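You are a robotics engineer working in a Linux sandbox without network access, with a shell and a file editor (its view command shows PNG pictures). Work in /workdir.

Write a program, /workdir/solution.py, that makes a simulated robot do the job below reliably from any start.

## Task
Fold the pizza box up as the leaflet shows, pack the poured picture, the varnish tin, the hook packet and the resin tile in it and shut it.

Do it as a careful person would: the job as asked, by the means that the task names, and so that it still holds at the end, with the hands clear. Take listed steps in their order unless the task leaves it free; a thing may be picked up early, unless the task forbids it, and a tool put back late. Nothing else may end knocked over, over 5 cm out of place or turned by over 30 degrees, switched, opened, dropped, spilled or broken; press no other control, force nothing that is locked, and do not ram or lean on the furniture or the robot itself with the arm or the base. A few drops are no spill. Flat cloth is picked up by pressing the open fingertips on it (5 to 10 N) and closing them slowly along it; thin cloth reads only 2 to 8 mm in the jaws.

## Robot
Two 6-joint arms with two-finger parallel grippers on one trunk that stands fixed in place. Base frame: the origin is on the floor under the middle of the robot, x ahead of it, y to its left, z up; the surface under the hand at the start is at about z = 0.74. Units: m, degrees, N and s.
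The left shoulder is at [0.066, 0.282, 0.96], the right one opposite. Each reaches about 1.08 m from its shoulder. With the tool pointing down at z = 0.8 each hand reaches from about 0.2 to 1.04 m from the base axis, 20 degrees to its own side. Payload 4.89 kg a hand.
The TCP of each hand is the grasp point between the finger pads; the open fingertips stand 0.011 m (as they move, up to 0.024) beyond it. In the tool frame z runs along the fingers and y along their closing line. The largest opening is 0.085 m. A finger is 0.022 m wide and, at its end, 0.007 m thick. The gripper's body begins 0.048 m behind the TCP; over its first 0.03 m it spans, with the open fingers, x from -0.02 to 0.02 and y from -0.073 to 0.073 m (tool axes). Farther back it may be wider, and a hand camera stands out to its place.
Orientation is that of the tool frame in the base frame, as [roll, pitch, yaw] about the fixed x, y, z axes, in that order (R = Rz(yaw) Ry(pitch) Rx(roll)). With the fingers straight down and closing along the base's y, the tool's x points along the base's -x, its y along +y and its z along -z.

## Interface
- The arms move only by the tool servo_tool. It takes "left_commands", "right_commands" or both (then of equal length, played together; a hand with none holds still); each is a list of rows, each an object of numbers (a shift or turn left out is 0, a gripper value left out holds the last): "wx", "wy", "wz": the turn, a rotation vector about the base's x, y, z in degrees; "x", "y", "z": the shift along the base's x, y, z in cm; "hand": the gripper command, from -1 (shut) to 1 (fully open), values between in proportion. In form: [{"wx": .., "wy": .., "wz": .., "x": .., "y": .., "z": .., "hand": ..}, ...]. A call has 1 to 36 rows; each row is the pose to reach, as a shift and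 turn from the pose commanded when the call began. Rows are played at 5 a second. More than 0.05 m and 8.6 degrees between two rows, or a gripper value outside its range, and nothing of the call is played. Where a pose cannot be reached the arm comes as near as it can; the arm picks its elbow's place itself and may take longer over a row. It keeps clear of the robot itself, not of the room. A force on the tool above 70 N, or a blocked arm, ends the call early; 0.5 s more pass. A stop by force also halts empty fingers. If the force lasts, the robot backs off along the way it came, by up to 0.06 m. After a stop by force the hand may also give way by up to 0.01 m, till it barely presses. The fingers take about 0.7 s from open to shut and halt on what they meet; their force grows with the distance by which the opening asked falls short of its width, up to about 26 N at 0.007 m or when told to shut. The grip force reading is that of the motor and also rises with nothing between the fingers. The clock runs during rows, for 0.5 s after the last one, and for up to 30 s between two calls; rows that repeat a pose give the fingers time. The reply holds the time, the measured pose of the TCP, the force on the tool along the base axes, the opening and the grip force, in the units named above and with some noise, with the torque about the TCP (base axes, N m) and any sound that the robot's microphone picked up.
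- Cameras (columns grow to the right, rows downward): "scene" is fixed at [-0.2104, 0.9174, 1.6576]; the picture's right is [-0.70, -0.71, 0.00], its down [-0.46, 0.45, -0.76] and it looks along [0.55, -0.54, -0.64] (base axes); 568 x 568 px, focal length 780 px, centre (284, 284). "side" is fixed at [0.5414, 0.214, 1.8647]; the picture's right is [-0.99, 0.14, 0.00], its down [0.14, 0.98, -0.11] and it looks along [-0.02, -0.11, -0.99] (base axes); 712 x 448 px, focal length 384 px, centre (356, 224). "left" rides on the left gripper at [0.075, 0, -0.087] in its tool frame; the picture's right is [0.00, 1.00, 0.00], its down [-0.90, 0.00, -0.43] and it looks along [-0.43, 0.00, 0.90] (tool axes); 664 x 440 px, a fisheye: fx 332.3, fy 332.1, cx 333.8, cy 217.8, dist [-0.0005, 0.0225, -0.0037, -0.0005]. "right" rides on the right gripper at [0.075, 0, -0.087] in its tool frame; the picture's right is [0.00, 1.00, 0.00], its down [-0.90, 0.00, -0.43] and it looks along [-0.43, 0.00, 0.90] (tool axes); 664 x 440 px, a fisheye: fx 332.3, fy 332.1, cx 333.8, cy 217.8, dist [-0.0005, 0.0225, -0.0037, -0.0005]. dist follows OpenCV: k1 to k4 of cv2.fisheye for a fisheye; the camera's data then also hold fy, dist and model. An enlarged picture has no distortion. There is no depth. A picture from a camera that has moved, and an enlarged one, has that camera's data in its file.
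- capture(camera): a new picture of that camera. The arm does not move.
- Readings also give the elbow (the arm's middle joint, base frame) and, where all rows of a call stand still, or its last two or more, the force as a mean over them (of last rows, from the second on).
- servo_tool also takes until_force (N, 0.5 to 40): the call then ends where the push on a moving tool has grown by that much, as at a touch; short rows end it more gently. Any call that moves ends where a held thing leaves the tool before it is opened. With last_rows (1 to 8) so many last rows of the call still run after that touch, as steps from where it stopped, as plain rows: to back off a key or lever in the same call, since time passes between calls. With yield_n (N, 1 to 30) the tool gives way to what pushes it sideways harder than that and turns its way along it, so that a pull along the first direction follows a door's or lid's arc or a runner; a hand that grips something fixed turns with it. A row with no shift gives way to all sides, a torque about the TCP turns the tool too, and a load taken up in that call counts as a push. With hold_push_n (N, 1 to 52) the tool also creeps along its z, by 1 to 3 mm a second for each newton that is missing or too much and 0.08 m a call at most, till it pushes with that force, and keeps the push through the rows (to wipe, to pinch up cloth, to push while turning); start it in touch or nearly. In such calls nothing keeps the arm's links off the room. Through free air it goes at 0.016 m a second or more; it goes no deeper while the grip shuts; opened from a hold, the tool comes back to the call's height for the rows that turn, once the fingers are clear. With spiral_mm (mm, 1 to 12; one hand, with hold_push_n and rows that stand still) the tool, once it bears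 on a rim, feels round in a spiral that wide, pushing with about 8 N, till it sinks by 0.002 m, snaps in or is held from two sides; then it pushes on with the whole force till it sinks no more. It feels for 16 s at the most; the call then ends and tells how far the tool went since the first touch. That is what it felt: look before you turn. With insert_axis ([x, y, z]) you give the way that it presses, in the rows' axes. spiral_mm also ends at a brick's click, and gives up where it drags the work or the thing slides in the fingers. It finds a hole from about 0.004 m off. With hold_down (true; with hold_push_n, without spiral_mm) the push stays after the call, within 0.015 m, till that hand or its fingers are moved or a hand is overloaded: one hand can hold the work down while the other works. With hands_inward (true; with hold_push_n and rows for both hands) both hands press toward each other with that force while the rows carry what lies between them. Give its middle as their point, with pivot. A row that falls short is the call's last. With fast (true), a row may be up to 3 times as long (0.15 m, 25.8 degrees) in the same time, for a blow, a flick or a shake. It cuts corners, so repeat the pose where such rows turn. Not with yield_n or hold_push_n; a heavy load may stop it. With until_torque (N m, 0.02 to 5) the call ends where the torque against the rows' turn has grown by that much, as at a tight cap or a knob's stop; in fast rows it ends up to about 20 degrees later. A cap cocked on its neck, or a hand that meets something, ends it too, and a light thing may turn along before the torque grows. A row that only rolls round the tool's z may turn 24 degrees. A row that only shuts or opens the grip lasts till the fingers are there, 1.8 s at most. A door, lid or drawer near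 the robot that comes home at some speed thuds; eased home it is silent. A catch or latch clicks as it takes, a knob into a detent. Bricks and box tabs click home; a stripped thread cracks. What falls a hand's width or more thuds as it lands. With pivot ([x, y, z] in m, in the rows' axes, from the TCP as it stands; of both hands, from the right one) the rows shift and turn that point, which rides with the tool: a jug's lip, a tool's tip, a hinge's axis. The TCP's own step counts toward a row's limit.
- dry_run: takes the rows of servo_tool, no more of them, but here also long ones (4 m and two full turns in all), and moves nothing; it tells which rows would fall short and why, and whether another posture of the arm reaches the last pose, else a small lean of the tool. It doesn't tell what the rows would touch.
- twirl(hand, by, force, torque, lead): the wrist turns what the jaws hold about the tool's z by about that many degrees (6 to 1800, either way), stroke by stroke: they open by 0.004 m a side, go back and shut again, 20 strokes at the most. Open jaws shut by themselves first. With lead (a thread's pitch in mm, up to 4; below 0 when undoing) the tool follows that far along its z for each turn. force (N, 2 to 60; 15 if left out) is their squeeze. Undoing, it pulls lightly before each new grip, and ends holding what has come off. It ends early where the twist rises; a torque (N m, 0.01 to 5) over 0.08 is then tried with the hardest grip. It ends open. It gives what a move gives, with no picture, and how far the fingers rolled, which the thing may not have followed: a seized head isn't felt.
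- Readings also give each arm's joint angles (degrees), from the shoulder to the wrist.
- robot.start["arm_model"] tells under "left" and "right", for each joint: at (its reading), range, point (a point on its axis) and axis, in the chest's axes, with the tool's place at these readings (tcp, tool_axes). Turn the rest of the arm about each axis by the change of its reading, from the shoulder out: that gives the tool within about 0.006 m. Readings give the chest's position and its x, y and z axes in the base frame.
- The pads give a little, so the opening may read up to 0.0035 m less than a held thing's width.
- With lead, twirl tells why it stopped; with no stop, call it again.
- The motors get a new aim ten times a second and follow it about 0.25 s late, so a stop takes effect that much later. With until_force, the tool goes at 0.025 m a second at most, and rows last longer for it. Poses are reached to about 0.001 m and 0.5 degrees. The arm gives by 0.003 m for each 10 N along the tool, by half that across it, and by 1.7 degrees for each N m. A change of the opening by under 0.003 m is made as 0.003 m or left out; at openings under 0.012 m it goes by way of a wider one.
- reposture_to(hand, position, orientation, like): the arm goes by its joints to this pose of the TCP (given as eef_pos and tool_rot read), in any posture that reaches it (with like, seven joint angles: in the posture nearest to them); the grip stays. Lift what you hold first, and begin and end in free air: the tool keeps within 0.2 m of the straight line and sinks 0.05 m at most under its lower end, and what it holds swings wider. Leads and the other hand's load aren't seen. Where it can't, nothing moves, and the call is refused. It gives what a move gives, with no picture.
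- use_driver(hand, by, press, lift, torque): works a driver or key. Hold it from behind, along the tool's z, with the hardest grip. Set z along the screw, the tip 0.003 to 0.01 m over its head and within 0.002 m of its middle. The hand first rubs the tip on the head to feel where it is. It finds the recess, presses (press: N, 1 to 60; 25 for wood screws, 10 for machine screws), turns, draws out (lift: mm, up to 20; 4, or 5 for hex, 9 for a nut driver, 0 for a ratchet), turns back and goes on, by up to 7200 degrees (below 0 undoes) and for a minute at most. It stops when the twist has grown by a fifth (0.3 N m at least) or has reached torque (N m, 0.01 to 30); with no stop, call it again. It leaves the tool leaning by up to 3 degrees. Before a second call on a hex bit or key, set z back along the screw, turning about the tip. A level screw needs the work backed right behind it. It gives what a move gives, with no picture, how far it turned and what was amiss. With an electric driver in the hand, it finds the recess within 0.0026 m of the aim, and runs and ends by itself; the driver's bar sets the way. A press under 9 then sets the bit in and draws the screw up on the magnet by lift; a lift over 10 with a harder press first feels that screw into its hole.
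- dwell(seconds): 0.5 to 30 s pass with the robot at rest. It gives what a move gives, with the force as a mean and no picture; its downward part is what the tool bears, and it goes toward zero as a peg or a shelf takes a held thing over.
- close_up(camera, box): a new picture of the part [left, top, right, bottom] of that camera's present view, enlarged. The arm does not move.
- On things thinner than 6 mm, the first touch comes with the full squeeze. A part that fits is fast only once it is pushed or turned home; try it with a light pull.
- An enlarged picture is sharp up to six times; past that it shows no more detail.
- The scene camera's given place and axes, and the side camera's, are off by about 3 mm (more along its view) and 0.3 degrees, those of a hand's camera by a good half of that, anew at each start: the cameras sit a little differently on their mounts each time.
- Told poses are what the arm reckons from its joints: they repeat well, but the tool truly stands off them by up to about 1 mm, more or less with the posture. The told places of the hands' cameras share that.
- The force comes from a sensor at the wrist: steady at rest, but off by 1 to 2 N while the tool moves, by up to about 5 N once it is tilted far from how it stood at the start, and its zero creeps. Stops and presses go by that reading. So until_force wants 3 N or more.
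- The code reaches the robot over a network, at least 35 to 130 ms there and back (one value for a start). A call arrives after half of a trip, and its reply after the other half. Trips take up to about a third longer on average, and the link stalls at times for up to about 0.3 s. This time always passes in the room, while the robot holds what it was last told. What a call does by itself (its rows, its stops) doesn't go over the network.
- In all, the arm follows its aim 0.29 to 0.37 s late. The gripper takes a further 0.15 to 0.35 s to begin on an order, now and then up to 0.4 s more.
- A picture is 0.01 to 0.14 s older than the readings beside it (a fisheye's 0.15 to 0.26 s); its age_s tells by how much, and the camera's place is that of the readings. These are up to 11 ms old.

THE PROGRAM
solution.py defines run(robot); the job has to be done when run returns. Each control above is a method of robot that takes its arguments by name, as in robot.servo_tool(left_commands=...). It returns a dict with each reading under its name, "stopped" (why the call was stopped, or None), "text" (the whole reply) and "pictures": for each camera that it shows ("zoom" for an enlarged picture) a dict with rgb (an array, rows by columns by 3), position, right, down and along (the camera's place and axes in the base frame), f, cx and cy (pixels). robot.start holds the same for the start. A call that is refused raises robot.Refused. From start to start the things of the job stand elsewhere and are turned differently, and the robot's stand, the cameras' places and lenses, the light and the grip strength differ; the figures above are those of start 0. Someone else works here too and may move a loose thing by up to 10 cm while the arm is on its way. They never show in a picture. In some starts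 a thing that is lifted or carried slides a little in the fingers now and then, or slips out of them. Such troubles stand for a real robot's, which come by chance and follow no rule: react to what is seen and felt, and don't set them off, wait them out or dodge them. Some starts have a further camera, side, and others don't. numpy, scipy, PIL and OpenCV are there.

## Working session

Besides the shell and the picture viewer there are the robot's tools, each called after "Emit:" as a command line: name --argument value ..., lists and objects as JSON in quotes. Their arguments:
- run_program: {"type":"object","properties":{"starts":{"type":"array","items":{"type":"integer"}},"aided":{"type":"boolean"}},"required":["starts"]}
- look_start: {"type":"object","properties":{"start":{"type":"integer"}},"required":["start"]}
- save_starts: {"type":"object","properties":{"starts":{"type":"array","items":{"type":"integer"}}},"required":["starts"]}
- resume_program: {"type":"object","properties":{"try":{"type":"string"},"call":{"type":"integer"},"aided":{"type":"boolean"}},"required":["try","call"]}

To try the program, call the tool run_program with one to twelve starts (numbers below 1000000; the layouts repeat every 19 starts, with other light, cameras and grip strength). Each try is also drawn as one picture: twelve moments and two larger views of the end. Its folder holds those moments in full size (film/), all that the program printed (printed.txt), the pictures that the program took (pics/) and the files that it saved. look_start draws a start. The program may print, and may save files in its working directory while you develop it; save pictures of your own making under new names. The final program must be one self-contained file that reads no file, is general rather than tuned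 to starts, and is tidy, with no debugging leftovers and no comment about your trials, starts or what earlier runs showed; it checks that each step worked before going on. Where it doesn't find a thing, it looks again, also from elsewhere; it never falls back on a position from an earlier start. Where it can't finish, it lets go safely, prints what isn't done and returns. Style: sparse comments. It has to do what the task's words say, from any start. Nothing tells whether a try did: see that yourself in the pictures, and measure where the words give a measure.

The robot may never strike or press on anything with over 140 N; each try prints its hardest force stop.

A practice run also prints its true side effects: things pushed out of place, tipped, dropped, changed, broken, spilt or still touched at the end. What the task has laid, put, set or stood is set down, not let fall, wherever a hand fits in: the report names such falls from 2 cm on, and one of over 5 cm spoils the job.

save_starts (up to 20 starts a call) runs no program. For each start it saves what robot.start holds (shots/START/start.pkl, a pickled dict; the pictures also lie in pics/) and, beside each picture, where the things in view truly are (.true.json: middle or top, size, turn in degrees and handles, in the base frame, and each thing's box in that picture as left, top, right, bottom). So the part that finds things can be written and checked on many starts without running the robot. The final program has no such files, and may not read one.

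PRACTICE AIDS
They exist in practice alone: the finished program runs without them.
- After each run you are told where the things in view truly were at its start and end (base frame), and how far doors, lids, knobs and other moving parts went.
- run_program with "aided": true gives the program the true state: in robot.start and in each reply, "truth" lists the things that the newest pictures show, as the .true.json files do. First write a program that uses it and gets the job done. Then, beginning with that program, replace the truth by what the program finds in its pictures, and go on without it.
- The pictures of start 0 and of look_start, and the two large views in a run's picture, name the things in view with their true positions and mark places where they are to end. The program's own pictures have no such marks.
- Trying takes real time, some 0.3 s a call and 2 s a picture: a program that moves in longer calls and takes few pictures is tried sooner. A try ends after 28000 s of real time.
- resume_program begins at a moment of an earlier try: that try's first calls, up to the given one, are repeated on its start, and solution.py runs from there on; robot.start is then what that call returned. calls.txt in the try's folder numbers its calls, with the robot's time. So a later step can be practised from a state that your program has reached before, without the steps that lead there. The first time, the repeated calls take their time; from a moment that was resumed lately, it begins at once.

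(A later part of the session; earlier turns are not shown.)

```bash
cd /workdir && cat src/job.py
```

```text
SPAN = {name: size[name != 'hooks'] for name, size in SIZES.items()}


class Handling(Bench):
    """Picking things up and setting them down."""

    def opening(self, name):
        return min(SPAN[name] + (0.012 if self.in_tray(self.items[name][0]) else 0.024), OPEN)

    def obstacles(self, name):
        """Points on the other things and on the card that stands up."""
        card = self.card()
        rims = [around(a[:, :2])[:, 0] + UP * (a[0, 2] + 0.015) for a in self.others(name)]
        return np.concatenate(rims + [card[card[:, 2] > self.table + 0.01]])

    def grasp_heading(self, h, name):
        """Where the camera points: clear of the neighbours and the leaflet, and easy on the wrist."""
        p, yaw = self.items[name]
        turns = {'picture': (0, 180), 'hooks': (90, 270), 'tile': range(0, 360, 90), 'tin': range(0, 360, 15)}[name]
        obstacles = self.obstacles(name)

        def cost(a):
            middles, radii = hull(*tips(p + UP * 0.003, level(a), self.opening(name)), False)
            gap = (np.linalg.norm(obstacles[:, None] - middles, axis=-1) - radii).min()
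            twist = abs(wrap(a - inward(h, p)))
            c = twist + 1000 * (twist > 160) + 4e4 * max(0.005 - gap, 0)
            if p[0] > self.edge + 0.3:
                c += 150 * (abs(cosd(a)) + (sind(a) * p[1] < 0) * abs(sind(a)))
            return c
        return level(min((yaw + t for t in turns), key=cost))

    def hover(self, h, name, z):
        p = self.items[name][0]
        z = max(z, self.height(p, p) + 0.015 - p[2])
        self.go({h: tips(p + UP * z, self.grasp_heading(h, name), OPEN)}, z=0.1, rest=2, slack=0.03)
        return self.see_item(h, name)

    def gripping(self, h, name):
        return abs(self.width(h) - SPAN[name]) < 0.0055

    def pick(self, h, name):
        """Close in on a thing till it is seen lying still under the hand, then grasp it."""
        low = False
        for _ in range(7):
            p = self.items[name][0]
            seen = self.hover(h, name, 0.04 if low else 0.11)
            if not seen and not low:
                self.seek(h, name)
                return False
            if seen and low and np.linalg.norm(self.items[name][0] - p) < 0.008:
                break
            low = seen
        else:
            return False
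        p, cam, g = self.items[name][0], self.grasp_heading(h, name), self.opening(name)
        grasp = tips(p + UP * 0.003, cam, SPAN[name])[0]
        over = grasp + UP * 0.025 if not self.in_tray(p) else np.r_[grasp[:2], self.p[h][2]]
        self.move({h: (over, tool(-UP, cam), g)}, rest=2)
        if not self.move({h: (grasp,)}, step=0.005, until_force=8):
            self.grip(h, SPAN[name] - 0.008)
            self.move({h: ()}, rest=1)
            if self.gripping(h, name):
                return True
            self.grip(h, g)
            self.rise(h)
            self.seek(h, name)
        else:
            self.rise(h)
            self.free(h, name)
        return False

    def way_out(self, name):
        """The shift that takes a thing into the open, or tips it over if it stands on edge."""
        p, yaw = self.items[name]
        away = (p - self.obstacles(name)) * [1, 1, 0]
        away = unit((away / ((away**2).sum(1, keepdims=True) + 1e-4)**2).sum(0))
        if self.faces[name] in ('side', 'end'):
            return level(yaw + 90) * np.copysign(0.035, level(yaw + 90) @ away)
        if self.in_tray(p):
            return (self.tray_spot(name) - p) * [1, 1, 0]
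        return np.maximum(away * 0.05, [self.edge + 0.05 - p[0], -1, 0])

    def free(self, h, name):
        """Press lightly on a thing that cannot be grasped as it lies, and draw it along."""
        by, top = self.way_out(name), self.items[name][0] + UP * size(name, self.faces[name])[2]
        cam = level(inward(h, top) + wrap(heading(by) - inward(h, top), 180))
        P = lambda z: tips(top + level(heading(by)) * 0.005 + UP * z, cam, 0.0)
        self.go({h: P(0.025)})
        if self.move({h: P(-0.03)}, step=0.003, until_force=3):
            self.move({h: (self.p[h] + by,)}, step=0.004, rest=1, hold_push_n=4)
            self.items[name] = (self.items[name][0] + by, self.items[name][1])
        self.release(h)
        self.seek(h, name)

    def carry(self, h, route):
        """Keep low, except over the box."""
        for p, cam in route:
            z = max(self.table + 0.062, self.height(p, p) + 0.05)
            self.move({h: self.way(h, (np.r_[p[:2], z], tool(-UP, cam)), 0.062)}, step=0.03, carrying=True, slack=0.02)
        self.move({h: ()}, rest=2, carrying=True, slack=0.02)

    def set_down(self, h, name, spot, cam):
        if not self.gripping(h, name):
            raise Snag('dropped')
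        p, R, _ = tips(spot - UP * 0.002, cam, SPAN[name])
        self.move({h: (np.r_[p[:2], self.p[h][2]], R)}, rest=1, carrying=True)
        self.move({h: (p,)}, step=0.003, until_force=4, carrying=True)
        if self.pos(h)[2] > p[2] + 0.018:
            raise Snag('something is in the way')
        self.grip(h, SPAN[name] + 0.007)
        self.items[name] = (spot, heading(cam) + 90 * (name == 'hooks'))
        self.rise(h, 0.07, step=0.015)

    def give_up(self, h, name, origin):
        """Take a thing that is still held back to where it lay, or else lower it on the spot."""
        held = lambda: self.gripping(h, name) and self.g[h] < SPAN[name]
        if held():
            with suppress(Snag):
                self.carry(h, [origin])
                return self.set_down(h, name, *origin)
        self.items[name] = (np.r_[self.pos(h)[:2], self.table], self.items[name][1])
        if held():
            self.move({h: (self.items[name][0] + UP * 0.02,)}, step=0.003, until_force=4, slack=1)
            self.grip(h, SPAN[name] + 0.007)

    def transfer(self, name, deliver):
        """Pick a thing up, deliver it and see where it is. True if it was set down as meant."""
        h = 'left' if self.items[name][0][1] > 0 else 'right'
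        self.park(other(h))
        if self.faces[name] not in FLAT:
            self.free(h, name)
            return False
        if not self.pick(h, name):
            return False
        origin = (self.items[name][0], self.R[h][:, 0])
        try:
            deliver(h, name)
        except Snag:
            self.give_up(h, name, origin)
            self.seek(h, name)
            return False
        p = self.items[name][0]
        self.go({h: tips(np.r_[p[:2], max(self.table + 0.11, self.height(p, p) + 0.03)], self.R[h][:, 0], OPEN)}, rest=2, slack=1)
        if not self.see_item(h, name):
            self.seek(h, name)
        return True


INSET = 0.071
# For a table edge this far ahead, the least and the most y of the base at which both arms reach all creases
REACH = ((0.38, 0.43, 0.48, 0.53, 0.58), (0.11, 0.065, -0.015, -0.015, 0.015), (0.12, 0.135, 0.135, 0.095, 0.035))
HULL = mirrored([(0.0853, -0.2), (0.139, -0.153), (0.139, 0.148), (0.126, 0.3055), (0.0695, 0.367)])
SPOTS = {'picture': (0.0, 0.051), 'tin': (-0.052, -0.024), 'hooks': (0.001, -0.019), 'tile': (0.053, -0.024)}
STANDING = dict.fromkeys(['front', 'top', 'inner', ('side', -1), ('side', 1), ('ear', -1, -1), ('ear', 1, -1)], 90)


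class Job(Handling):
    curled = False

    def angle(self, name):
        return self.angles.get(name, 0)

    # Laying the blank square at the table's edge, so that its near flaps overhang

    def work_frame(self):
        side = side_of(self.F)
        low, high = (np.interp(self.edge, REACH[0], y) for y in REACH[1:])
        return Frame([self.edge + INSET, np.clip(self.box.o[1] * side, low, high) * side, self.table], -90 * side)

    def notches(self):
        return {self.F: (0.0983, -0.166), self.L: (0.0895, 0.34)}

    def offsets(self):
        return {h: self.at(0, v)[0] - self.edge - INSET for h, (_, v) in self.notches().items()}

    def laid_out(self, slack=0.0):
        off = self.offsets()
        overhangs = off[self.F] < 0.005 or self.angle('front') > 25
        square = max(map(abs, off.values())) < 0.009 + slack
        return overhangs and square and abs(self.work_frame().o[1] - self.box.o[1]) < 0.012 + slack

    def work_area(self):
        goal = self.work_frame()
        swept = [self.box.toward(goal, t).at(u * 1.15, v + np.sign(v) * 0.02) for t in np.linspace(0, 1, 5) for u, v in HULL]
        return [np.array(swept), np.array([goal.at(u, v) for u in (-0.14, 0.195) for v in (-0.24, 0.41)])]

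    def in_the_way(self):
        return [name for name, q in self.items.items()
                if not self.in_tray(q[0]) and any(overlap(footprint(name, *q), a) for a in self.work_area())]

    def put_aside(self, h, name):
        p, yaw = self.items[name][0], 90 * (name == 'hooks')
        spots = [np.array([self.edge + x, y * side_of(h), self.table])
                 for x in np.arange(0.1, 0.33, 0.02) for y in np.arange(0.3, 0.56, 0.02)]
        for gap in (0.025, 0.005):
            taken = self.work_area() + self.others(name, gap)
            free = [q for q in spots if not any(overlap(footprint(name, q, yaw, 0.02), a) for a in taken)]
            if free:
                spot = min(free, key=lambda q: np.linalg.norm(q - p))
                self.carry(h, [(spot, BACK)])
                return self.set_down(h, name, spot, BACK)
        raise Snag('no free place')

    def nudge(self, h, by):
        """Push one end of the blank away from the edge."""
        u, v = (-0.1365, 0.25) if h == self.L else (-0.15, -0.07)
        P = lambda gap, z: tips(self.at(u - gap, v, z), -self.u, 0.0)
        self.go({h: P(0.012, 0.02)})
        self.move({h: [P(0.012, -0.006), P(by, -0.006), P(by + 0.005, -0.006)]}, step=0.01)

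    def draw(self):
        """Pull the blank along by a fingertip in a notch at each end of its far side."""
        goal, notches = self.work_frame(), self.notches()
        P = lambda h, box, gap, z: tips(box.at(notches[h][0] + gap, notches[h][1], z), -box.u, 0.0)
        self.go({h: P(h, self.box, 0.006, 0.012) for h in HANDS})
        self.move({h: P(h, self.box, 0.006, -0.002) for h in HANDS}, step=0.003, rest=2)
        stages = [self.box.toward(goal, t) for t in np.linspace(0, 1, 6)]
        self.move({h: [P(h, box, 0, -0.002) for box in stages] for h in HANDS}, step=0.012, rest=2)
        self.move({h: P(h, goal, 0.004, 0.01) for h in HANDS})
        self.box = goal

    def make_room(self):
        for _ in range(3):
            for name in self.in_the_way():
                self.until(lambda: name not in self.in_the_way(), lambda _: self.transfer(name, self.put_aside),
                           f'the {NAMES[name]} stays in the way', tries=6)

    def recheck(self):
        """Something may have been moved into the way."""
        for h in HANDS:
            self.release(h)
        shots = self.overview(self.edge + 0.1) + self.overview(self.edge + 0.27)
        for name in SIZES:
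            self.find(name, shots)
        self.make_room()

    def lay_out(self):
        def shift(_):
            if self.in_the_way():
                self.make_room()
                self.locate(self.over_blank())
            off = self.offsets()
            short = [h for h in HANDS if off[h] + 0.25 * off[other(h)] < -0.005 and off[h] < 0]
            try:
                if short:
                    h = min(short, key=off.get)
                    self.nudge(h, 0.75 * off[h])
                else:
                    self.draw()
            except Snag:
                self.back_off(*HANDS)
            self.locate(self.over_blank())
        self.until(self.laid_out, shift, "the blank does not come to the table's edge")
        self.make_room()

    def put_back(self):
        """Bring a box that has shifted back to its place, by a wall if one stands."""
        if self.angle(('side', -1)) < 70:
            return self.lay_out()
        self.make_room()
        self.park(self.L)
        h, goal = self.F, self.work_frame()

        def P(box, g):
            if locked(self.angles):
                return tips(box.at(0, -EAR, 0.024), -box.u, g)
            return tips(box.at(-SIDE, -0.02, 0.024), -box.v, g)
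        self.go({h: P(self.box, 0.045)})
        self.grip(h, 0.0)
        self.move({h: [P(self.box.toward(goal, t), 0.0) for t in np.linspace(0, 1, 4)]}, step=0.012, turn=3, rest=2)
        self.adopt(goal, self.angles)
        self.grip(h, 0.03)
        self.locate(self.look(self.above(h, -0.03, 0.15)))

    # Folding: one hand presses the box down while the other works on it

    def hold(self, h, u, v, force):
        cam, push = self.own(h), dict(hold_push_n=force, hold_down=True)
        self.go({h: tips(self.at(u, v, 0.009), cam, 0.0)})
        self.move({h: tips(self.at(u, v), cam, 0.0)}, step=0.003)
        self.move({h: ()}, rest=4, **push)
        self.move({h: (self.p[h] + self.force(h) * [1, 1, 0] / 4000,)}, rest=2, **push)

    def secure(self, h, view, u, v, force):
        holder = other(h)

        def held():
            return np.linalg.norm((self.pos(holder) - self.at(u, v))[:2]) < 0.015 and self.force(holder)[2] > 0.6 * force

        def take_hold(_):
            for k in HANDS:
                self.release(k)
            if not self.laid_out(0.014):
                self.put_back()
            self.go(self.above(h, *view), slack=1)
            self.hold(holder, u, v, force)
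            self.locate(self.shots(*HANDS))
        self.until(lambda: held() and self.laid_out(0.014), take_hold, 'the box cannot be held down')

    def fold(self, name, least, h, view, hold, act, moved):
        """Work on a panel till it is seen to stay at the least angle."""
        def attempt(n):
            if n == 2:
                self.recheck()
            self.secure(h, view, *hold)
            try:
                act(n)
            except Snag:
                self.back_off(h)
            self.locate(self.look(self.above(h, *view)), moved)
        self.until(lambda: self.angle(name) >= least, attempt, 'a fold does not stay')

    def pry(self, h, hinge, out, r, cam, load):
        """Push the card's edge towards its crease and carry it up by friction."""
        P = lambda s, z: pad(hinge + out * s + UP * z, out, 5, cam, 0.04)
        self.go({h: P(r + 0.007, 0.008)}, z=0.09)
        arc = [P((r - load) * cosd(t), (r - load) * sind(t)) for t in np.linspace(0, 40, 12)]
        self.move({h: [P(r + 0.007, -0.0035), P(r - load, -0.0035), P(r - load, -0.0035)] + arc}, step=0.004, rest=1)
        self.move({h: [P(r * cosd(40) + 0.012, r * sind(40)), P(r + 0.014, 0.012)]}, step=0.02)

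    def crease(self, h, name, along_crease, r, over, attempt):
        """Raise a flap and fold it past its place, since it springs back."""
        _, point, way, _ = PANELS[name]
        out = self.u * way[0] + self.v * way[1]
        hinge = self.at(*point) + (self.v if way[0] else self.u) * along_crease
        cam = self.own(h) if way[0] else -self.u
        P = lambda s, z, lean, g=0.04: pad(hinge + out * s + UP * z, out, lean, cam, g)
< truncated lines 330-366 >
... 0.03)]}, rest=3)
        self.rise(h, 0.09)

    def fold_ears(self):
        for h, end, view, spot in ((self.F, -1, -0.08, 0.25), (self.L, 1, 0.11, -0.16)):
            for s in (1, -1):
                self.fold(('ear', s, end), 76, h, (view,), (0, spot, 25), lambda _: self.turn_ear(h, s, end),
                          {('side', s): (78, 89, 100), ('ear', s, end): (-50, 86, 100)})

    def raise_front(self, _):
        """Get a finger under the corner that overhangs the table, and swing the front wall up."""
        h, corner = self.F, min(-0.082, self.edge - 0.0145 - self.at(0, -0.197)[0])
        P = lambda u, r, t, lean: pad(self.at(u, -END - r * cosd(t), r * sind(t)), -self.v, lean, -self.u, 0.04)
        self.go({h: P(corner, 0.11, 5, 38)}, z=0.09)
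        if self.move({h: P(corner, 0.109, -4.7, 38)}, step=0.004, until_force=6):
            raise Snag("the table's edge is in the way")
        lift = ((0.092, -5.6, 38), (0.089, 8, 42), (0.084, 22, 48), (0.064, 43, 48))
        self.move({h: [P(corner, *q) for q in lift]}, step=0.006, rest=1)
        self.move({h: P(0, 0.064, 48, 48)}, step=0.015)
        self.move({h: [P(0, 0.064, t, np.interp(t, [45, 90], [48, 18])) for t in np.linspace(55, 93.5, 6)]}, rest=1)
        self.move({h: [P(0, 0.075, 53, 40), P(0, 0.125, 37, 45)]}, rest=1)

    def roll_front(self):
        """Roll the inner wall over the ears with one finger while the other backs the front wall, then pinch them."""
        h, out, cam, hinge, crest = self.F, -self.v, -self.u, self.at(0, -END), WALL - CARD / 2

        def P(s, z, a, g):
            return pad(hinge - out * (s - g * cosd(a)) + UP * (z - g * sind(a)), out, a, cam, g)

        def push(s0, z0, rho, t, a, g=None):
            """The inner finger on a panel that leans inward by t from its crease at (s0, z0)."""
            d, n = np.array([sind(t), cosd(t)]), np.array([cosd(t), -sind(t)])
            across, up = np.array([cosd(a), sind(a)]), np.array([-sind(a), cosd(a)])
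            corners = [0 * up, PAD * across, 0.0135 * across + 0.006 * up]
            q = np.array([s0, z0]) + d * rho - n * (CARD / 2 + max(c @ n for c in corners))
            return P(q[0], q[1], a, (q[0] + np.interp(t, [140, 175], [0.004, CARD / 2])) / cosd(a) if g is None else g)

        def over(low, high):
            t = np.linspace(low, high, 5)
            rho, a = np.interp(t, [90, 120, 165], [0.03, 0.032, 0.04]), np.interp(t, [90, 160], [25, 0])
            self.move({h: [push(0.0067, crest, *q) for q in zip(rho, t, a)]}, rest=3)
        if self.curled:
            self.go({h: P(-0.008, 0.078, 45, 0.068)}, z=0.13)
            self.move({h: P(0.046, 0.078, 45, 0.068)}, step=0.008, rest=2)
        else:
            self.go({h: P(-0.105, 0.055, 45, 0.042)}, z=0.13)
            self.move({h: [push(0, CARD / 2, 0.08, t, 45, 0.042) for t in np.linspace(-45, 0, 8)]}, step=0.012, rest=1)
            for low, high in ((15, 45), (55, 85)):
                self.move({h: [push(0.003, crest, 0.032, t, np.interp(t, [15, 85], [45, 25]), 0.042)
                               for t in np.linspace(low, high, 4)]}, rest=1)
            self.curled = True
            over(90, 105)
        over(110, 120)
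        over(125, 150)
        T = lambda s, z, g: tips(hinge + self.v * (s - g / 2) + UP * z, cam, g)
        self.move({h: [T(0.033, 0.014, 0.036), T(0.033, 0.002, 0.036)]}, step=0.003, rest=2)
        for g in (0.026, 0.02, 0.015, 0.01):
            self.move({h: T(g - 0.0015, 0.003, g)}, step=0.002, rest=4)
        self.grip(h, 0.0)
        self.grip(h, 0.075)
        self.rise(h, step=0.015)

    def seat_front(self, u):
        h, P = self.F, lambda z: tips(self.at(u, -0.0895, z), -self.u, 0.0)
        self.go({h: P(0.058)})
        self.move({h: P(0.051)}, step=0.003)
        self.move({h: ()}, rest=8, hold_push_n=20)
        self.release(h)

    def fold_front(self):
        h, view, hold, clicks = self.F, (-0.1, 0.14, -self.u), (0, 0.055, 35), self.clicks
        straight = {'front': (0, 44, 70), 'top': (-4, 1, 40), 'inner': (-4, 1, 30)}
        curled = {'front': (25, 50, 70), 'top': (20, 57, 84), 'inner': (0, 57, 84)}
        tabs_home = lambda: self.clicks >= clicks + 2
        self.fold('front', 25, h, view, hold, self.raise_front, straight)

        def check():
            for v in (-0.1, -0.15):
                shots = self.look(self.above(h, v, *view[1:]))
                if self.confirm(shots, STANDING, {}, 'top', 0.45 if tabs_home() else 0.75):
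                    return
            self.locate(shots, curled if self.curled else straight)

        def roll(_):
            self.secure(h, view, *hold)
            try:
                self.roll_front()
            except Snag:
                self.back_off(h)
            check()
            for u in (0, 0.04, -0.04):
                if locked(self.angles) and (u == 0 or not tabs_home()):
                    self.seat_front(u)
                    check()
        self.until(lambda: locked(self.angles), roll, 'the front wall does not lock')

    def crease_lid(self):
        """The wings and the flap are creased while the table still backs the lid."""
        for s in ENDS:
            wing = ('wing', s)
            self.fold(wing, 88, self.L, (0.3,), (0, 0.17, 50), lambda n: self.crease(self.L, wing, 0.285, 0.039, 169, n),
                      {wing: (0, 95, 120)})
        self.fold('flap', 45, self.L, (0.33,), (0.04, 0.175, 50), lambda n: self.crease(self.L, 'flap', -0.05, 0.039, 104, n),
                  {'flap': (0, 56, 100)})
        self.release(self.F)

    # Raising and shutting the lid

    def front(self, v, z, lean):
        """The shut fingers, leaning outward, with their inner corner at (v, z)."""
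        p, R, g = tips(self.at(0, v, z), -self.v, 0.0, self.v * sind(lean) - UP * cosd(lean))
        return p + R[:, 0] * 0.011, R, g

    def brace(self):
        """Steady the box by the top of its front wall."""
        self.go({self.F: self.front(-0.125, 0.08, 50)})
        self.move({self.F: self.front(-0.078, 0.08, 50)}, step=0.02)
        self.move({self.F: self.front(-0.080, 0.062, 50)}, step=0.003, rest=2)

    def view_tray(self, moved=None):
        self.park(self.L)
        self.locate(self.look(self.above(self.F, -0.03, 0.15)), moved)
        if not self.laid_out(0.02):
            self.put_back()

    def lift_lid(self):
        """Take the lid by its flap and swing it upright, which creases the back wall."""
        h = self.L

        def P(t, g=0.0):
            lean = min(t - 30, 45)
            flap = self.v * cosd(t + 60) + UP * sind(t + 60)
            point = self.at(0, END + (FLAP - END) * cosd(t), CARD / 2 + (FLAP - END) * sind(t)) + flap * 0.02
            return tips(point, -self.u, g, self.v * sind(lean) - UP * cosd(lean))
        self.brace()
        start = self.angle('back') + 0.8 * self.angle('lid')
        p, R, g = P(start, 0.04)
        self.go({h: (p - R[:, 2] * 0.04, R, g)}, z=0.09)
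        self.move({h: (p,)}, step=0.02, rest=1)
        self.grip(h, 0.0)
        if self.width(h) > 0.001:
            self.move({h: [P(t) for t in np.linspace(start, 88, 14)]}, rest=2)
            self.wait(6)
            self.move({h: [P(t) for t in np.linspace(80, 38, 6)]}, rest=2)
        self.grip(h, 0.04)
        self.move({h: (self.p[h] - self.R[h][:, 2] * 0.07,)})

    def raise_lid(self):
        def attempt(_):
            self.locate(self.look(self.above(self.F, -0.05)))
            if not self.laid_out(0.02):
                self.put_back()
            try:
                self.lift_lid()
            except Snag:
                self.back_off(*HANDS)
            self.rise(self.L, 0.25, slack=1)
            self.view_tray({'back': (0, 31, 60), 'lid': (-4, 3, 30)})
        self.until(lambda: self.angle('back') >= 18, attempt, 'the lid does not come up')

    def behind(self, phi, r, lean, g):
        """The forward finger on the outside of the lid; phi counts from lying flat, r from the lid's crease."""
        wall = min(phi, 90)
        d, n = np.array([-cosd(phi), sind(phi)]), np.array([-sind(phi), -cosd(phi)])
        e, z = np.array([cosd(lean), sind(lean)]), np.array([sind(lean), -cosd(lean)])
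        c = min([g / 2 * e, (g / 2 + PAD) * e, (g / 2 + 0.0135) * e - 0.006 * z], key=lambda c: c @ n)
        s, up = np.array([-cosd(wall), sind(wall)]) * (LID - END) + [0, CARD / 2] + d * r + n * CARD / 2 - c
        return tips(self.at(0, END - s, up), -self.u, g, -self.v * z[0] + UP * z[1])

    def astride(self, phi):
        """The open hand with one finger on the lid and one behind the back wall."""
        r = 0.08
        for _ in range(4):
            lean = np.degrees(np.arcsin((WALL + r * sind(phi) - 0.036) / OPEN))
            r = (OPEN * cosd(lean) - 0.002) / -cosd(phi)
        return self.behind(phi, r, lean, OPEN)

    def lower_lid(self):
        """One hand brings the lid over and down while the other tucks its flap in and presses it home."""
        F, L, B = self.F, self.L, self.behind
        self.brace()
        self.go({L: tips(self.at(0, 0.37, 0.03), -self.u, 0.0, -self.v * sind(60) - UP * cosd(60))}, z=0.2)
        self.move({L: [B(phi, 0.165, np.interp(phi, [60, 130], [60, 45]), 0.0) for phi in np.linspace(15, 135, 13)]}, rest=1)
        self.move({L: [B(140, 0.12, 40, 0.04), B(145, 0.085, 38, OPEN), B(150, 0.08, 34, OPEN)]}, step=0.015, rest=1)
        self.move({F: [(self.p[F] + UP * 0.008,), self.front(-0.125, 0.078, 50), self.front(-0.125, 0.075, 25)]}, step=0.02)
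        self.move({L: [self.astride(160), self.astride(165)]}, step=0.01, rest=2)
        self.move({F: self.front(-0.081, 0.074, 25)}, step=0.005, rest=2)
        for phi, z in ((168, 0.066), (171.5, 0.06), (176, 0.059)):
            self.move({F: self.front(-0.082, z, 25), L: self.astride(phi)}, step=0.003, rest=2)
        self.move({F: [self.front(-0.1, 0.065, 25), self.front(-0.1, 0.1, 25), self.front(-0.06, 0.1, 10)]}, step=0.015, rest=1)
        self.move({F: self.front(-0.06, 0.054, 10)}, step=0.003, rest=2, until_force=15)
        self.move({L: (self.p[L] + UP * 0.1 + self.v * 0.03,)}, step=0.01)
        self.wait(6)
        self.move({F: (self.p[F] + UP * 0.1,)}, step=0.01)

    def is_shut(self):
        return self.angle('back') >= 80 and self.angle('back') + self.angle('lid') >= 176

    def view_lid(self):
        for h in HANDS:
            self.rise(h, 0.25, slack=1)
        self.park(self.L)
        self.wait(4)
        for v in (-0.05, -0.12):
            shots = self.look(self.above(self.F, v, 0.23))
            if self.confirm(shots, {'back': 88, 'lid': 92, 'flap': 87}, {'lid': (70, 96)}, 'lid'):
                return
        self.locate(shots, {'lid': (0, 55, 80), 'back': (20, 88, 92)})

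    def shut(self):
        def attempt(_):
            self.view_tray()
            try:
                self.lower_lid()
            except Snag:
                self.back_off(*HANDS)
            self.view_lid()
        self.until(self.is_shut, attempt, 'the lid does not stay shut')

    def slide_on(self):
        """Push the shut box away from the edge till all of it stands on the table."""
        def attempt(_):
            self.shut()
            by = self.edge + 0.12 - self.box.o[0]
            P = lambda u: tips(self.at(-0.1055 + u, 0, 0.02), -self.u, OPEN)
            self.go({self.F: P(-0.015)}, z=0.09)
            self.move({self.F: [P(by), P(by - 0.015)]}, step=0.006)
            self.adopt(Frame(self.at(by, 0), self.box.yaw), self.angles)
            self.view_lid()
        self.until(lambda: self.is_shut() and self.box.o[0] > self.edge + 0.1, attempt, "the box stays at the table's edge")
        self.park(self.F)

    # Packing

    def inside(self, name, p, yaw):
        u, v, _ = self.box.local(shaped(name, p, yaw)).T
        return np.abs(u).max() < 0.083 and v.min() > -0.081 and v.max() < 0.089

    def tray_spot(self, name):
        """The thing's own place in the box, or the nearest that leaves room for it and the fingers."""
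        along_u = heading(self.u)
        yaw, taken = along_u + 90 * (name == 'hooks'), [shaped(n, *q) for n, q in self.items.items() if n != name]
        for du, dv in sorted(np.mgrid[-0.11:0.11:45j, -0.11:0.11:45j].reshape(2, -1).T, key=np.linalg.norm):
            p = self.at(SPOTS[name][0] + du, SPOTS[name][1] + dv, CARD)
            needs = footprint(name, p, yaw, 0.003), rectangle(p, along_u, 0.024, SPAN[name] + 0.022)
            fits = self.inside(name, p, yaw) and self.box.local(needs[1])[:, 1].min() > -0.072
            if fits and not any(overlap(a, b) for a in needs for b in taken):
                return p
        raise Snag('no room in the box')

    def put_in(self, h, name):
        u, v, _ = self.box.local(self.items[name][0])
        route = []
        if v > 0.15:
            route = [(self.at(0.185, v), self.v), (self.at(0.185, 0.03), self.v)]
        elif np.hypot(u, v) > 0.26:
            route = [(self.at(*np.array([min(u, 0.185), v]) * 0.23 / np.hypot(min(u, 0.185), v)), self.R[h][:, 0])]
        self.carry(h, route + [(self.tray_spot(name), -self.u)])
        self.track(self.shots(*HANDS))
        self.set_down(h, name, self.tray_spot(name), -self.u)

    def stow(self, name, settled):
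        """A thing that has fallen into the box is set down anew, as long as that seems to be possible."""
        def attempt(n):
            nonlocal settled
            if n or not self.laid_out(0.02):
                self.view_tray()
            settled = self.transfer(name, self.put_in) or n > 2
        packed = lambda: settled and self.faces[name] in FLAT and self.inside(name, *self.items[name])
        self.until(packed, attempt, f'the {NAMES[name]} does not lie in the box', tries=8)

    def pack(self):
        for name in SIZES:
            self.stow(name, False)
        for name in SIZES:
            self.view_tray()
            if not self.see_item(self.F, name):
                self.seek(self.F, name)
            self.stow(name, True)


def run(robot):
    job = Job(robot)
    steps = [('find the box and the things', job.survey), ('measure the blank', job.calibrate),
             ('lay the blank out', job.lay_out), ('fold the sides', job.fold_sides), ('fold the ears', job.fold_ears),
             ('lock the front wall', job.fold_front), ('crease the wings and the flap', job.crease_lid),
             ('raise the lid', job.raise_lid), ('pack the things', job.pack), ('shut the box', job.shut),
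             ("slide it clear of the table's edge", job.slide_on)]
    for i, (_, step) in enumerate(steps):
        try:
            step()
        except (Failed, Snag, robot.Refused) as error:
            print(f'Stopped: {error}. Not done: ' + ', '.join(what for what, _ in steps[i:]) + '.')
            try:
                job.back_off(*HANDS)
            except (Snag, robot.Refused):
                print('A hand could not be lifted clear.')
            return
    print('The box is folded, packed and shut.')
```

```bash
cd /workdir && sed -n 325,370p src/job.py; cat src/bench.py
```

```text
        _, point, way, _ = PANELS[name]
        out = self.u * way[0] + self.v * way[1]
        hinge = self.at(*point) + (self.v if way[0] else self.u) * along_crease
        cam = self.own(h) if way[0] else -self.u
        P = lambda s, z, lean, g=0.04: pad(hinge + out * s + UP * z, out, lean, cam, g)
        if (hinge + out * (r - 0.01))[0] < self.edge - 0.008:
            self.go({h: P(r + 0.006, 0.012, 20, 0.06)}, z=0.1, slack=0.008)
            grip = r - 0.004 - 0.001 * attempt
            start = [P(r + 0.006, -0.011, 20, 0.06)]
            start += [P(grip * cosd(t) - 0.004, grip * sind(t) - 0.011, 20, 0.06) for t in range(0, 41, 5)]
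        else:
            self.pry(h, hinge - cam * 0.03 * abs(way[0]), out, r, cam, 0.009 + 0.002 * attempt)
            start = [P(r + 0.012, 0, 15), P(r - 0.006, 0, 15), P(0.6 * r, 0.005, 26)]
        self.move({h: start + [P(0.45 * r, 0.45 * r, 22)]}, step=0.005, rest=1)
        rho = r - 0.008

        def Q(t):
            lean = np.interp(t, [70, 110], [20, 6])
            return P(rho * cosd(t) + CARD / 2 * sind(t), CARD / 2 + rho * sind(t) - CARD / 2 * cosd(t), lean)
        self.move({h: [Q(t) for t in np.linspace(70, over, 11)]}, rest=2)
        self.wait(7)
        self.move({h: [Q(t) for t in np.linspace(over - 15, over * 0.46, 6)]}, rest=1)

    def fold_sides(self):
        for s in ENDS:
            side = ('side', s)
            self.fold(side, 86, self.F, (-0.08,), (0, 0.065, 50), lambda n: self.crease(self.F, side, -0.05, 0.0475, 174, n),
                      {side: (0, 95, 110), ('ear', s, -1): (-60, -45, 0), ('ear', s, 1): (-60, -45, 0)})

    def turn_ear(self, h, s, end):
        """Straddle an ear with the fingers and turn it about its crease."""
        hinge, now = self.at(s * SIDE, end * EAR, 0.024), self.angle(('ear', s, end))

        def P(t, g=0.006):
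            d = self.v * end * cosd(t) - self.u * s * sind(t)
            return tips(hinge + d * 0.041, d * s, g)
        start = max(now, -18)
        self.go({h: P(start - 4, 0.07 if now < 20 else 0.04)}, z=0.09)
        self.move({h: P(start)}, turn=2, rest=3)
        self.move({h: [P(t) for t in np.linspace(start, 148, 23)]}, rest=2)
        self.wait(6)
        self.move({h: [P(t) for t in np.linspace(140, 85, 9)] + [P(85, 0.03)]}, rest=3)
        self.rise(h, 0.09)

    def fold_ears(self):
        for h, end, view, spot in ((self.F, -1, -0.08, 0.25), (self.L, 1, 0.11, -0.16)):


# The job

CLEAR = 0.52
OUTLINES = {name: around(panel[3], 0.01)[:, 0] for name, panel in PANELS.items()}


class Bench(Arms):
    """What is known of the table, the box and the things, and the moves that all steps share.

    F is the hand at the front wall's end of the box, L the hand at the lid's end."""

    def __init__(self, robot):
        super().__init__(robot)
        self.table, self.edge, self.box = 0.74, np.inf, None
        self.angles, self.items, self.faces = {}, {}, dict.fromkeys(SIZES, 'top')
        self.mounts = {h: np.zeros(6) for h in HANDS}

    u = property(lambda self: self.box.u)
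    v = property(lambda self: self.box.v)
    F = property(lambda self: 'left' if self.v[1] < 0 else 'right')
    L = property(lambda self: other(self.F))

    def at(self, u, v, z=0.0):
        return self.box.at(u, v, z)

    def own(self, h):
        return -self.v if h == self.F else self.v

    def in_tray(self, p):
        return locked(self.angles) and np.abs(self.box.local(p)[:2]).max() < 0.095

    def adopt(self, box, angles):
        """Take a new state of the box over; what lies in it has gone along."""
        for name, (p, yaw) in self.items.items():
            if self.in_tray(p):
                self.items[name] = (box.at(*self.box.local(p)), yaw + box.yaw - self.box.yaw)
        self.box, self.angles = box, angles

    def card(self):
        """Points on the outlines of all panels."""
        if self.box is None:
            return np.zeros((0, 3))
        return np.concatenate([OUTLINES[name] @ R.T + o for name, (R, o) in placed(self.box, self.angles).items()])

    def height(self, a, b):
        """The top of the card near the line from a to b."""
        card, d = self.card(), (b - a)[:2]
        q = card[:, :2] - a[:2]
        t = np.clip(q @ d / max(d @ d, 1e-9), 0, 1)
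        return card[np.linalg.norm(q - np.outer(t, d), axis=1) < 0.09, 2].max(initial=self.table)

    def way(self, h, pose, z):
        """Up, over and down, in front of the leaflet, with the camera swinging past the robot's side of the wrist."""
        R, points = self.R[h], np.array([self.p[h], self.p[h], pose[0], pose[0]])
        if np.linalg.norm((points[0] - points[3])[:2]) > 0.05 or angle_between(R, pose[1]) > 30:
            points[1:3, 0] = np.minimum(points[1:3, 0], self.edge + 0.28)
        top = max([self.table + z] + [self.height(a, b) + 0.05 for a, b in zip(points, points[1:])])
        points[:, 2] = np.maximum(points[:, 2], top)
        a, b, c, d = points
        turns = [wrap(heading(r[:, 0]) - inward(h, q)) for q, r in ((b, R), (c, pose[1]))]
        half = tool(R[:, 2] + pose[1][:, 2], level(inward(h, (b + c) / 2) + np.mean(turns)))
        return [(a,), (b,), ((b + c) / 2, half), (c, *pose[1:]), (d,), pose]

    def go(self, poses, z=0.12, rest=1, slack=0.004):
        self.move({h: self.way(h, pose, z) for h, pose in poses.items()}, rest=rest, slack=1)
        astray = {h: pose for h, pose in poses.items() if np.linalg.norm(self.pos(h) - pose[0]) > 0.0012}
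        if astray:
            self.sync(*astray)
            self.move(astray, rest=rest + 1, slack=slack)

    def rise(self, h, z=0.12, **options):
        if self.p[h][2] < self.table + z:
            self.move({h: (np.r_[self.p[h][:2], self.table + z],)}, **options)

    def release(self, h):
        """Lift a hand off what it presses on."""
        if self.pos(h)[2] < self.table + 0.11:
            self.sync(h)
            self.rise(h, rest=2, slack=1)
            self.sync(h)

    def back_off(self, *hands):
        for h in hands * 2:
            with suppress(Snag):
                self.sync(h)
                if self.width(h) > self.g[h] + 0.002:
                    self.grip(h, min(self.width(h) + 0.045, OPEN))
                self.release(h)

    def park(self, h):
        pose = tips(np.array([self.edge + 0.12, 0.4 * side_of(h), self.table + 0.25]), BACK, OPEN)
        if np.linalg.norm(self.p[h] - pose[0]) > 0.01:
            self.go({h: pose}, slack=0.05)

    def until(self, done, act, failure, tries=4):
        """Repeat an act, which is told how often it has been tried, till it has worked."""
        for attempt in range(tries):
            if done():
                return
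            try:
                act(attempt)
            except Snag:
                self.back_off(*HANDS)
        if not done():
            raise Failed(failure)

    # Looking

    def shots(self, *hands):
        poses = {h: (self.pos(h), self.ori(h), self.width(h)) for h in HANDS}
        shots = [Shot(h, self.robot.capture(camera=h)['pictures'][h], poses) for h in hands]
        for s in shots:
            s.mount(self.mounts[s.name])
        return shots

    def look(self, poses):
        self.go(poses, rest=2, slack=1)
        return self.shots(*HANDS)

    def overview(self, x, y=0.27, z=0.33):
        return self.look({h: tips(np.array([x, y * side_of(h), self.table + z]), BACK, OPEN) for h in HANDS})

    def track(self, shots, moved=None):
        """Update the box from pictures; moved gives the lowest, likeliest and highest angle of the panels just worked on."""
        moved = moved or {}
        guess = {**self.angles, **{name: a[1] for name, a in moved.items()}}
        swings = {name: a[::2] for name, a in moved.items()}
        fit = fit_box(shots, self.box, guess, swings)
        if clarity(shots, *fit) < CLEAR:
            yaws = self.box.yaw + np.arange(-45, 46, 3)
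            found = search_box(shots, self.box.o - 0.15, self.box.o + 0.15, self.table, guess, yaws)
            fit = fit_box(shots, found, guess, swings)
        if clarity(shots, *fit) < CLEAR:
            return False
        self.adopt(*fit)
        return True

    def confirm(self, shots, angles, swings, name, least=0.75):
        """Take these angles over if the pictures bear them out, above all at the named panel."""
        fit = fit_box(shots, self.box, {**self.angles, **angles}, swings)
        shown = agreement(shots, *fit, [name])
        if clarity(shots, *fit) < CLEAR or shown.sum() < least * max(len(shown), 30):
            return False
        self.adopt(*fit)
        return True

    def locate(self, shots, moved=None):
        """Track the box, looking again from higher up if need be."""
        others = [(0.1, 0.17, 0.22), (0.18, 0.24, 0.3)]
        while not self.track(shots, moved):
            if not others:
                raise Failed('the box cannot be made out')
            for h in HANDS:
                self.release(h)
            x, y, z = others.pop(0)
            shots = self.overview(self.edge + x, y, z)

    def above(self, h, v, z=0.13, cam=None):
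        return {h: tips(self.at(0, v, z), self.own(h) if cam is None else cam, OPEN)}

    def over_blank(self, turn=0):
        cam = rot(UP, turn) @ -self.u
        return self.look({h: tips(self.at(-0.015, v, 0.14), cam, OPEN) for h, v in ((self.F, -0.06), (self.L, 0.24))})

    def others(self, name, margin=0.0):
        return [footprint(n, *q, margin) for n, q in self.items.items() if n != name]

    def find(self, name, shots=None):
        """Search the whole table for a thing, and check a doubtful find from nearer by."""
        shots = shots or self.overview(self.edge + 0.1) + self.overview(self.edge + 0.27)
        taken = self.others(name, 0.015)
        for face in ('top',) * 3 + FACES[name]:
            p, yaw, score = search_item(shots, name, face, (self.edge, -0.63), (self.edge + 0.55, 0.63), self.table, taken)
            sure, h = score > 0.75, 'left' if p[1] > 0 else 'right'
            for cam in (BACK, level(90 * side_of(h))):
                if not sure:
                    q = np.array([min(p[0], self.edge + 0.24), p[1], self.table + 0.18])
                    self.go({h: (q, tool(p - q - UP * 0.15, cam), OPEN)}, z=0.18, rest=2, slack=1)
                    near = search_item(self.shots(h), name, face, p - 0.04, p + 0.04, self.table)
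                    if near[2] > 0.6:
                        p, yaw, sure = *near[:2], True
            if sure:
                self.items[name], self.faces[name] = (p, yaw), face
                return
            taken.append(footprint(name, p, yaw))
        raise Failed(f'the {NAMES[name]} cannot be found')

    def see_item(self, h, name):
        """Update a thing that lies as before from a close picture."""
        shots, face, (p, was) = self.shots(h), self.faces[name], self.items[name]
        q, yaw, score = search_item(shots, name, face, p - 0.12, p + 0.12, p[2])
        q, yaw, shown = max((fit_item(shots, name, face, *start) for start in ((q, yaw), (p, was))), key=lambda fit: fit[2])
        if score > 0.55 and shown > 0.42:
            self.items[name] = (q, yaw)
        return score > 0.55 and shown > 0.42

    def seek(self, h, name):
        """Make out from three sides how a thing has come to lie near its last place: flat, on edge or askew."""
        p, shots, found = self.items[name][0], [], []
        for dx, dy in ((0.02, -0.07), (0.1, 0), (0.02, 0.07)):
            q = np.array([min(p[0] + dx, self.edge + 0.28), p[1] + dy, 0])
            self.go({h: tips(q + UP * max(self.table + 0.14, self.height(q, q) + 0.04), BACK, OPEN)}, rest=2, slack=1)
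            shots += self.shots(h)
        for s in shots:
            s.panels = placed(self.box, self.angles)
        for face in FACES[name]:
            for z in (0, 0.018, 0.035, WALL) if face in FLAT else (0,):
                q, yaw, score = search_item(shots, name, face, p - 0.14, p + 0.14, self.table + max(z, CARD / 2))
                q, yaw, shown = fit_item(shots, name, face, np.r_[q[:2], self.table + (z or CARD * self.in_tray(q))], yaw)
                found.append((score + shown, shown, face, z, q, yaw))
        self.found = found
        merit, shown, face, z, q, yaw = max(found, key=lambda f: f[0])
        if merit < 0.7:
            return self.find(name)
        borne_up = z == 0 or z == WALL or any(overlap(footprint(name, q, yaw), a) for a in self.others(name))
        self.items[name], self.faces[name] = (q, yaw), face if shown > 0.42 and borne_up else 'askew'

    def survey(self):
        shots = []
        for x in (0.5, 0.62, 0.4):
            shots += self.overview(x)
            edge = find_edge(shots, self.table)
            if edge is not None:
                break
        else:
            raise Failed("the table's edge cannot be found")
        self.edge = edge
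        for x, y, z in ((0.27, 0.27, 0.33), (0.15, 0.15, 0.3), (0.2, 0.35, 0.4)):
            shots += self.overview(edge + x, y, z)
            found = search_box(shots, (edge, -0.35), (edge + 0.4, 0.35), self.table, {}, range(0, 360, 3))
            box, _ = fit_box(shots, found, {}, {})
            if clarity(shots, box, {}) > 0.42:
                break
        else:
            raise Failed('the box cannot be found')
        self.box, self.items = box, {}
        for name in ('picture', 'hooks', 'tile', 'tin'):
            self.find(name, shots)

    def calibrate(self):
        """Feel how high the table is, and learn from the flat blank how the cameras sit."""
        h, pose = self.F, lambda z: tips(self.at(0, 0, z), -self.u, 0.0)
        for _ in range(3):
            self.go({h: pose(0.025)})
            if self.move({h: pose(-0.025)}, step=0.003, until_force=5):
                self.table = self.box.o[2] = self.pos(h)[2] - tip_length(0) - CARD + 0.0005
                self.items = {name: (np.r_[p[:2], self.table], yaw) for name, (p, yaw) in self.items.items()}
            self.release(h)
            shots = self.over_blank(-80) + self.over_blank(0) + self.over_blank(80)
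            self.box, _ = refine(shots, slide(shots, self.box, {}, PANELS), {}, [], self.mounts)
            if min(clarity(shots[:2], self.box, {}), clarity(shots[-2:], self.box, {})) > CLEAR:
                return
            self.survey()
        raise Failed('the blank cannot be measured')
```

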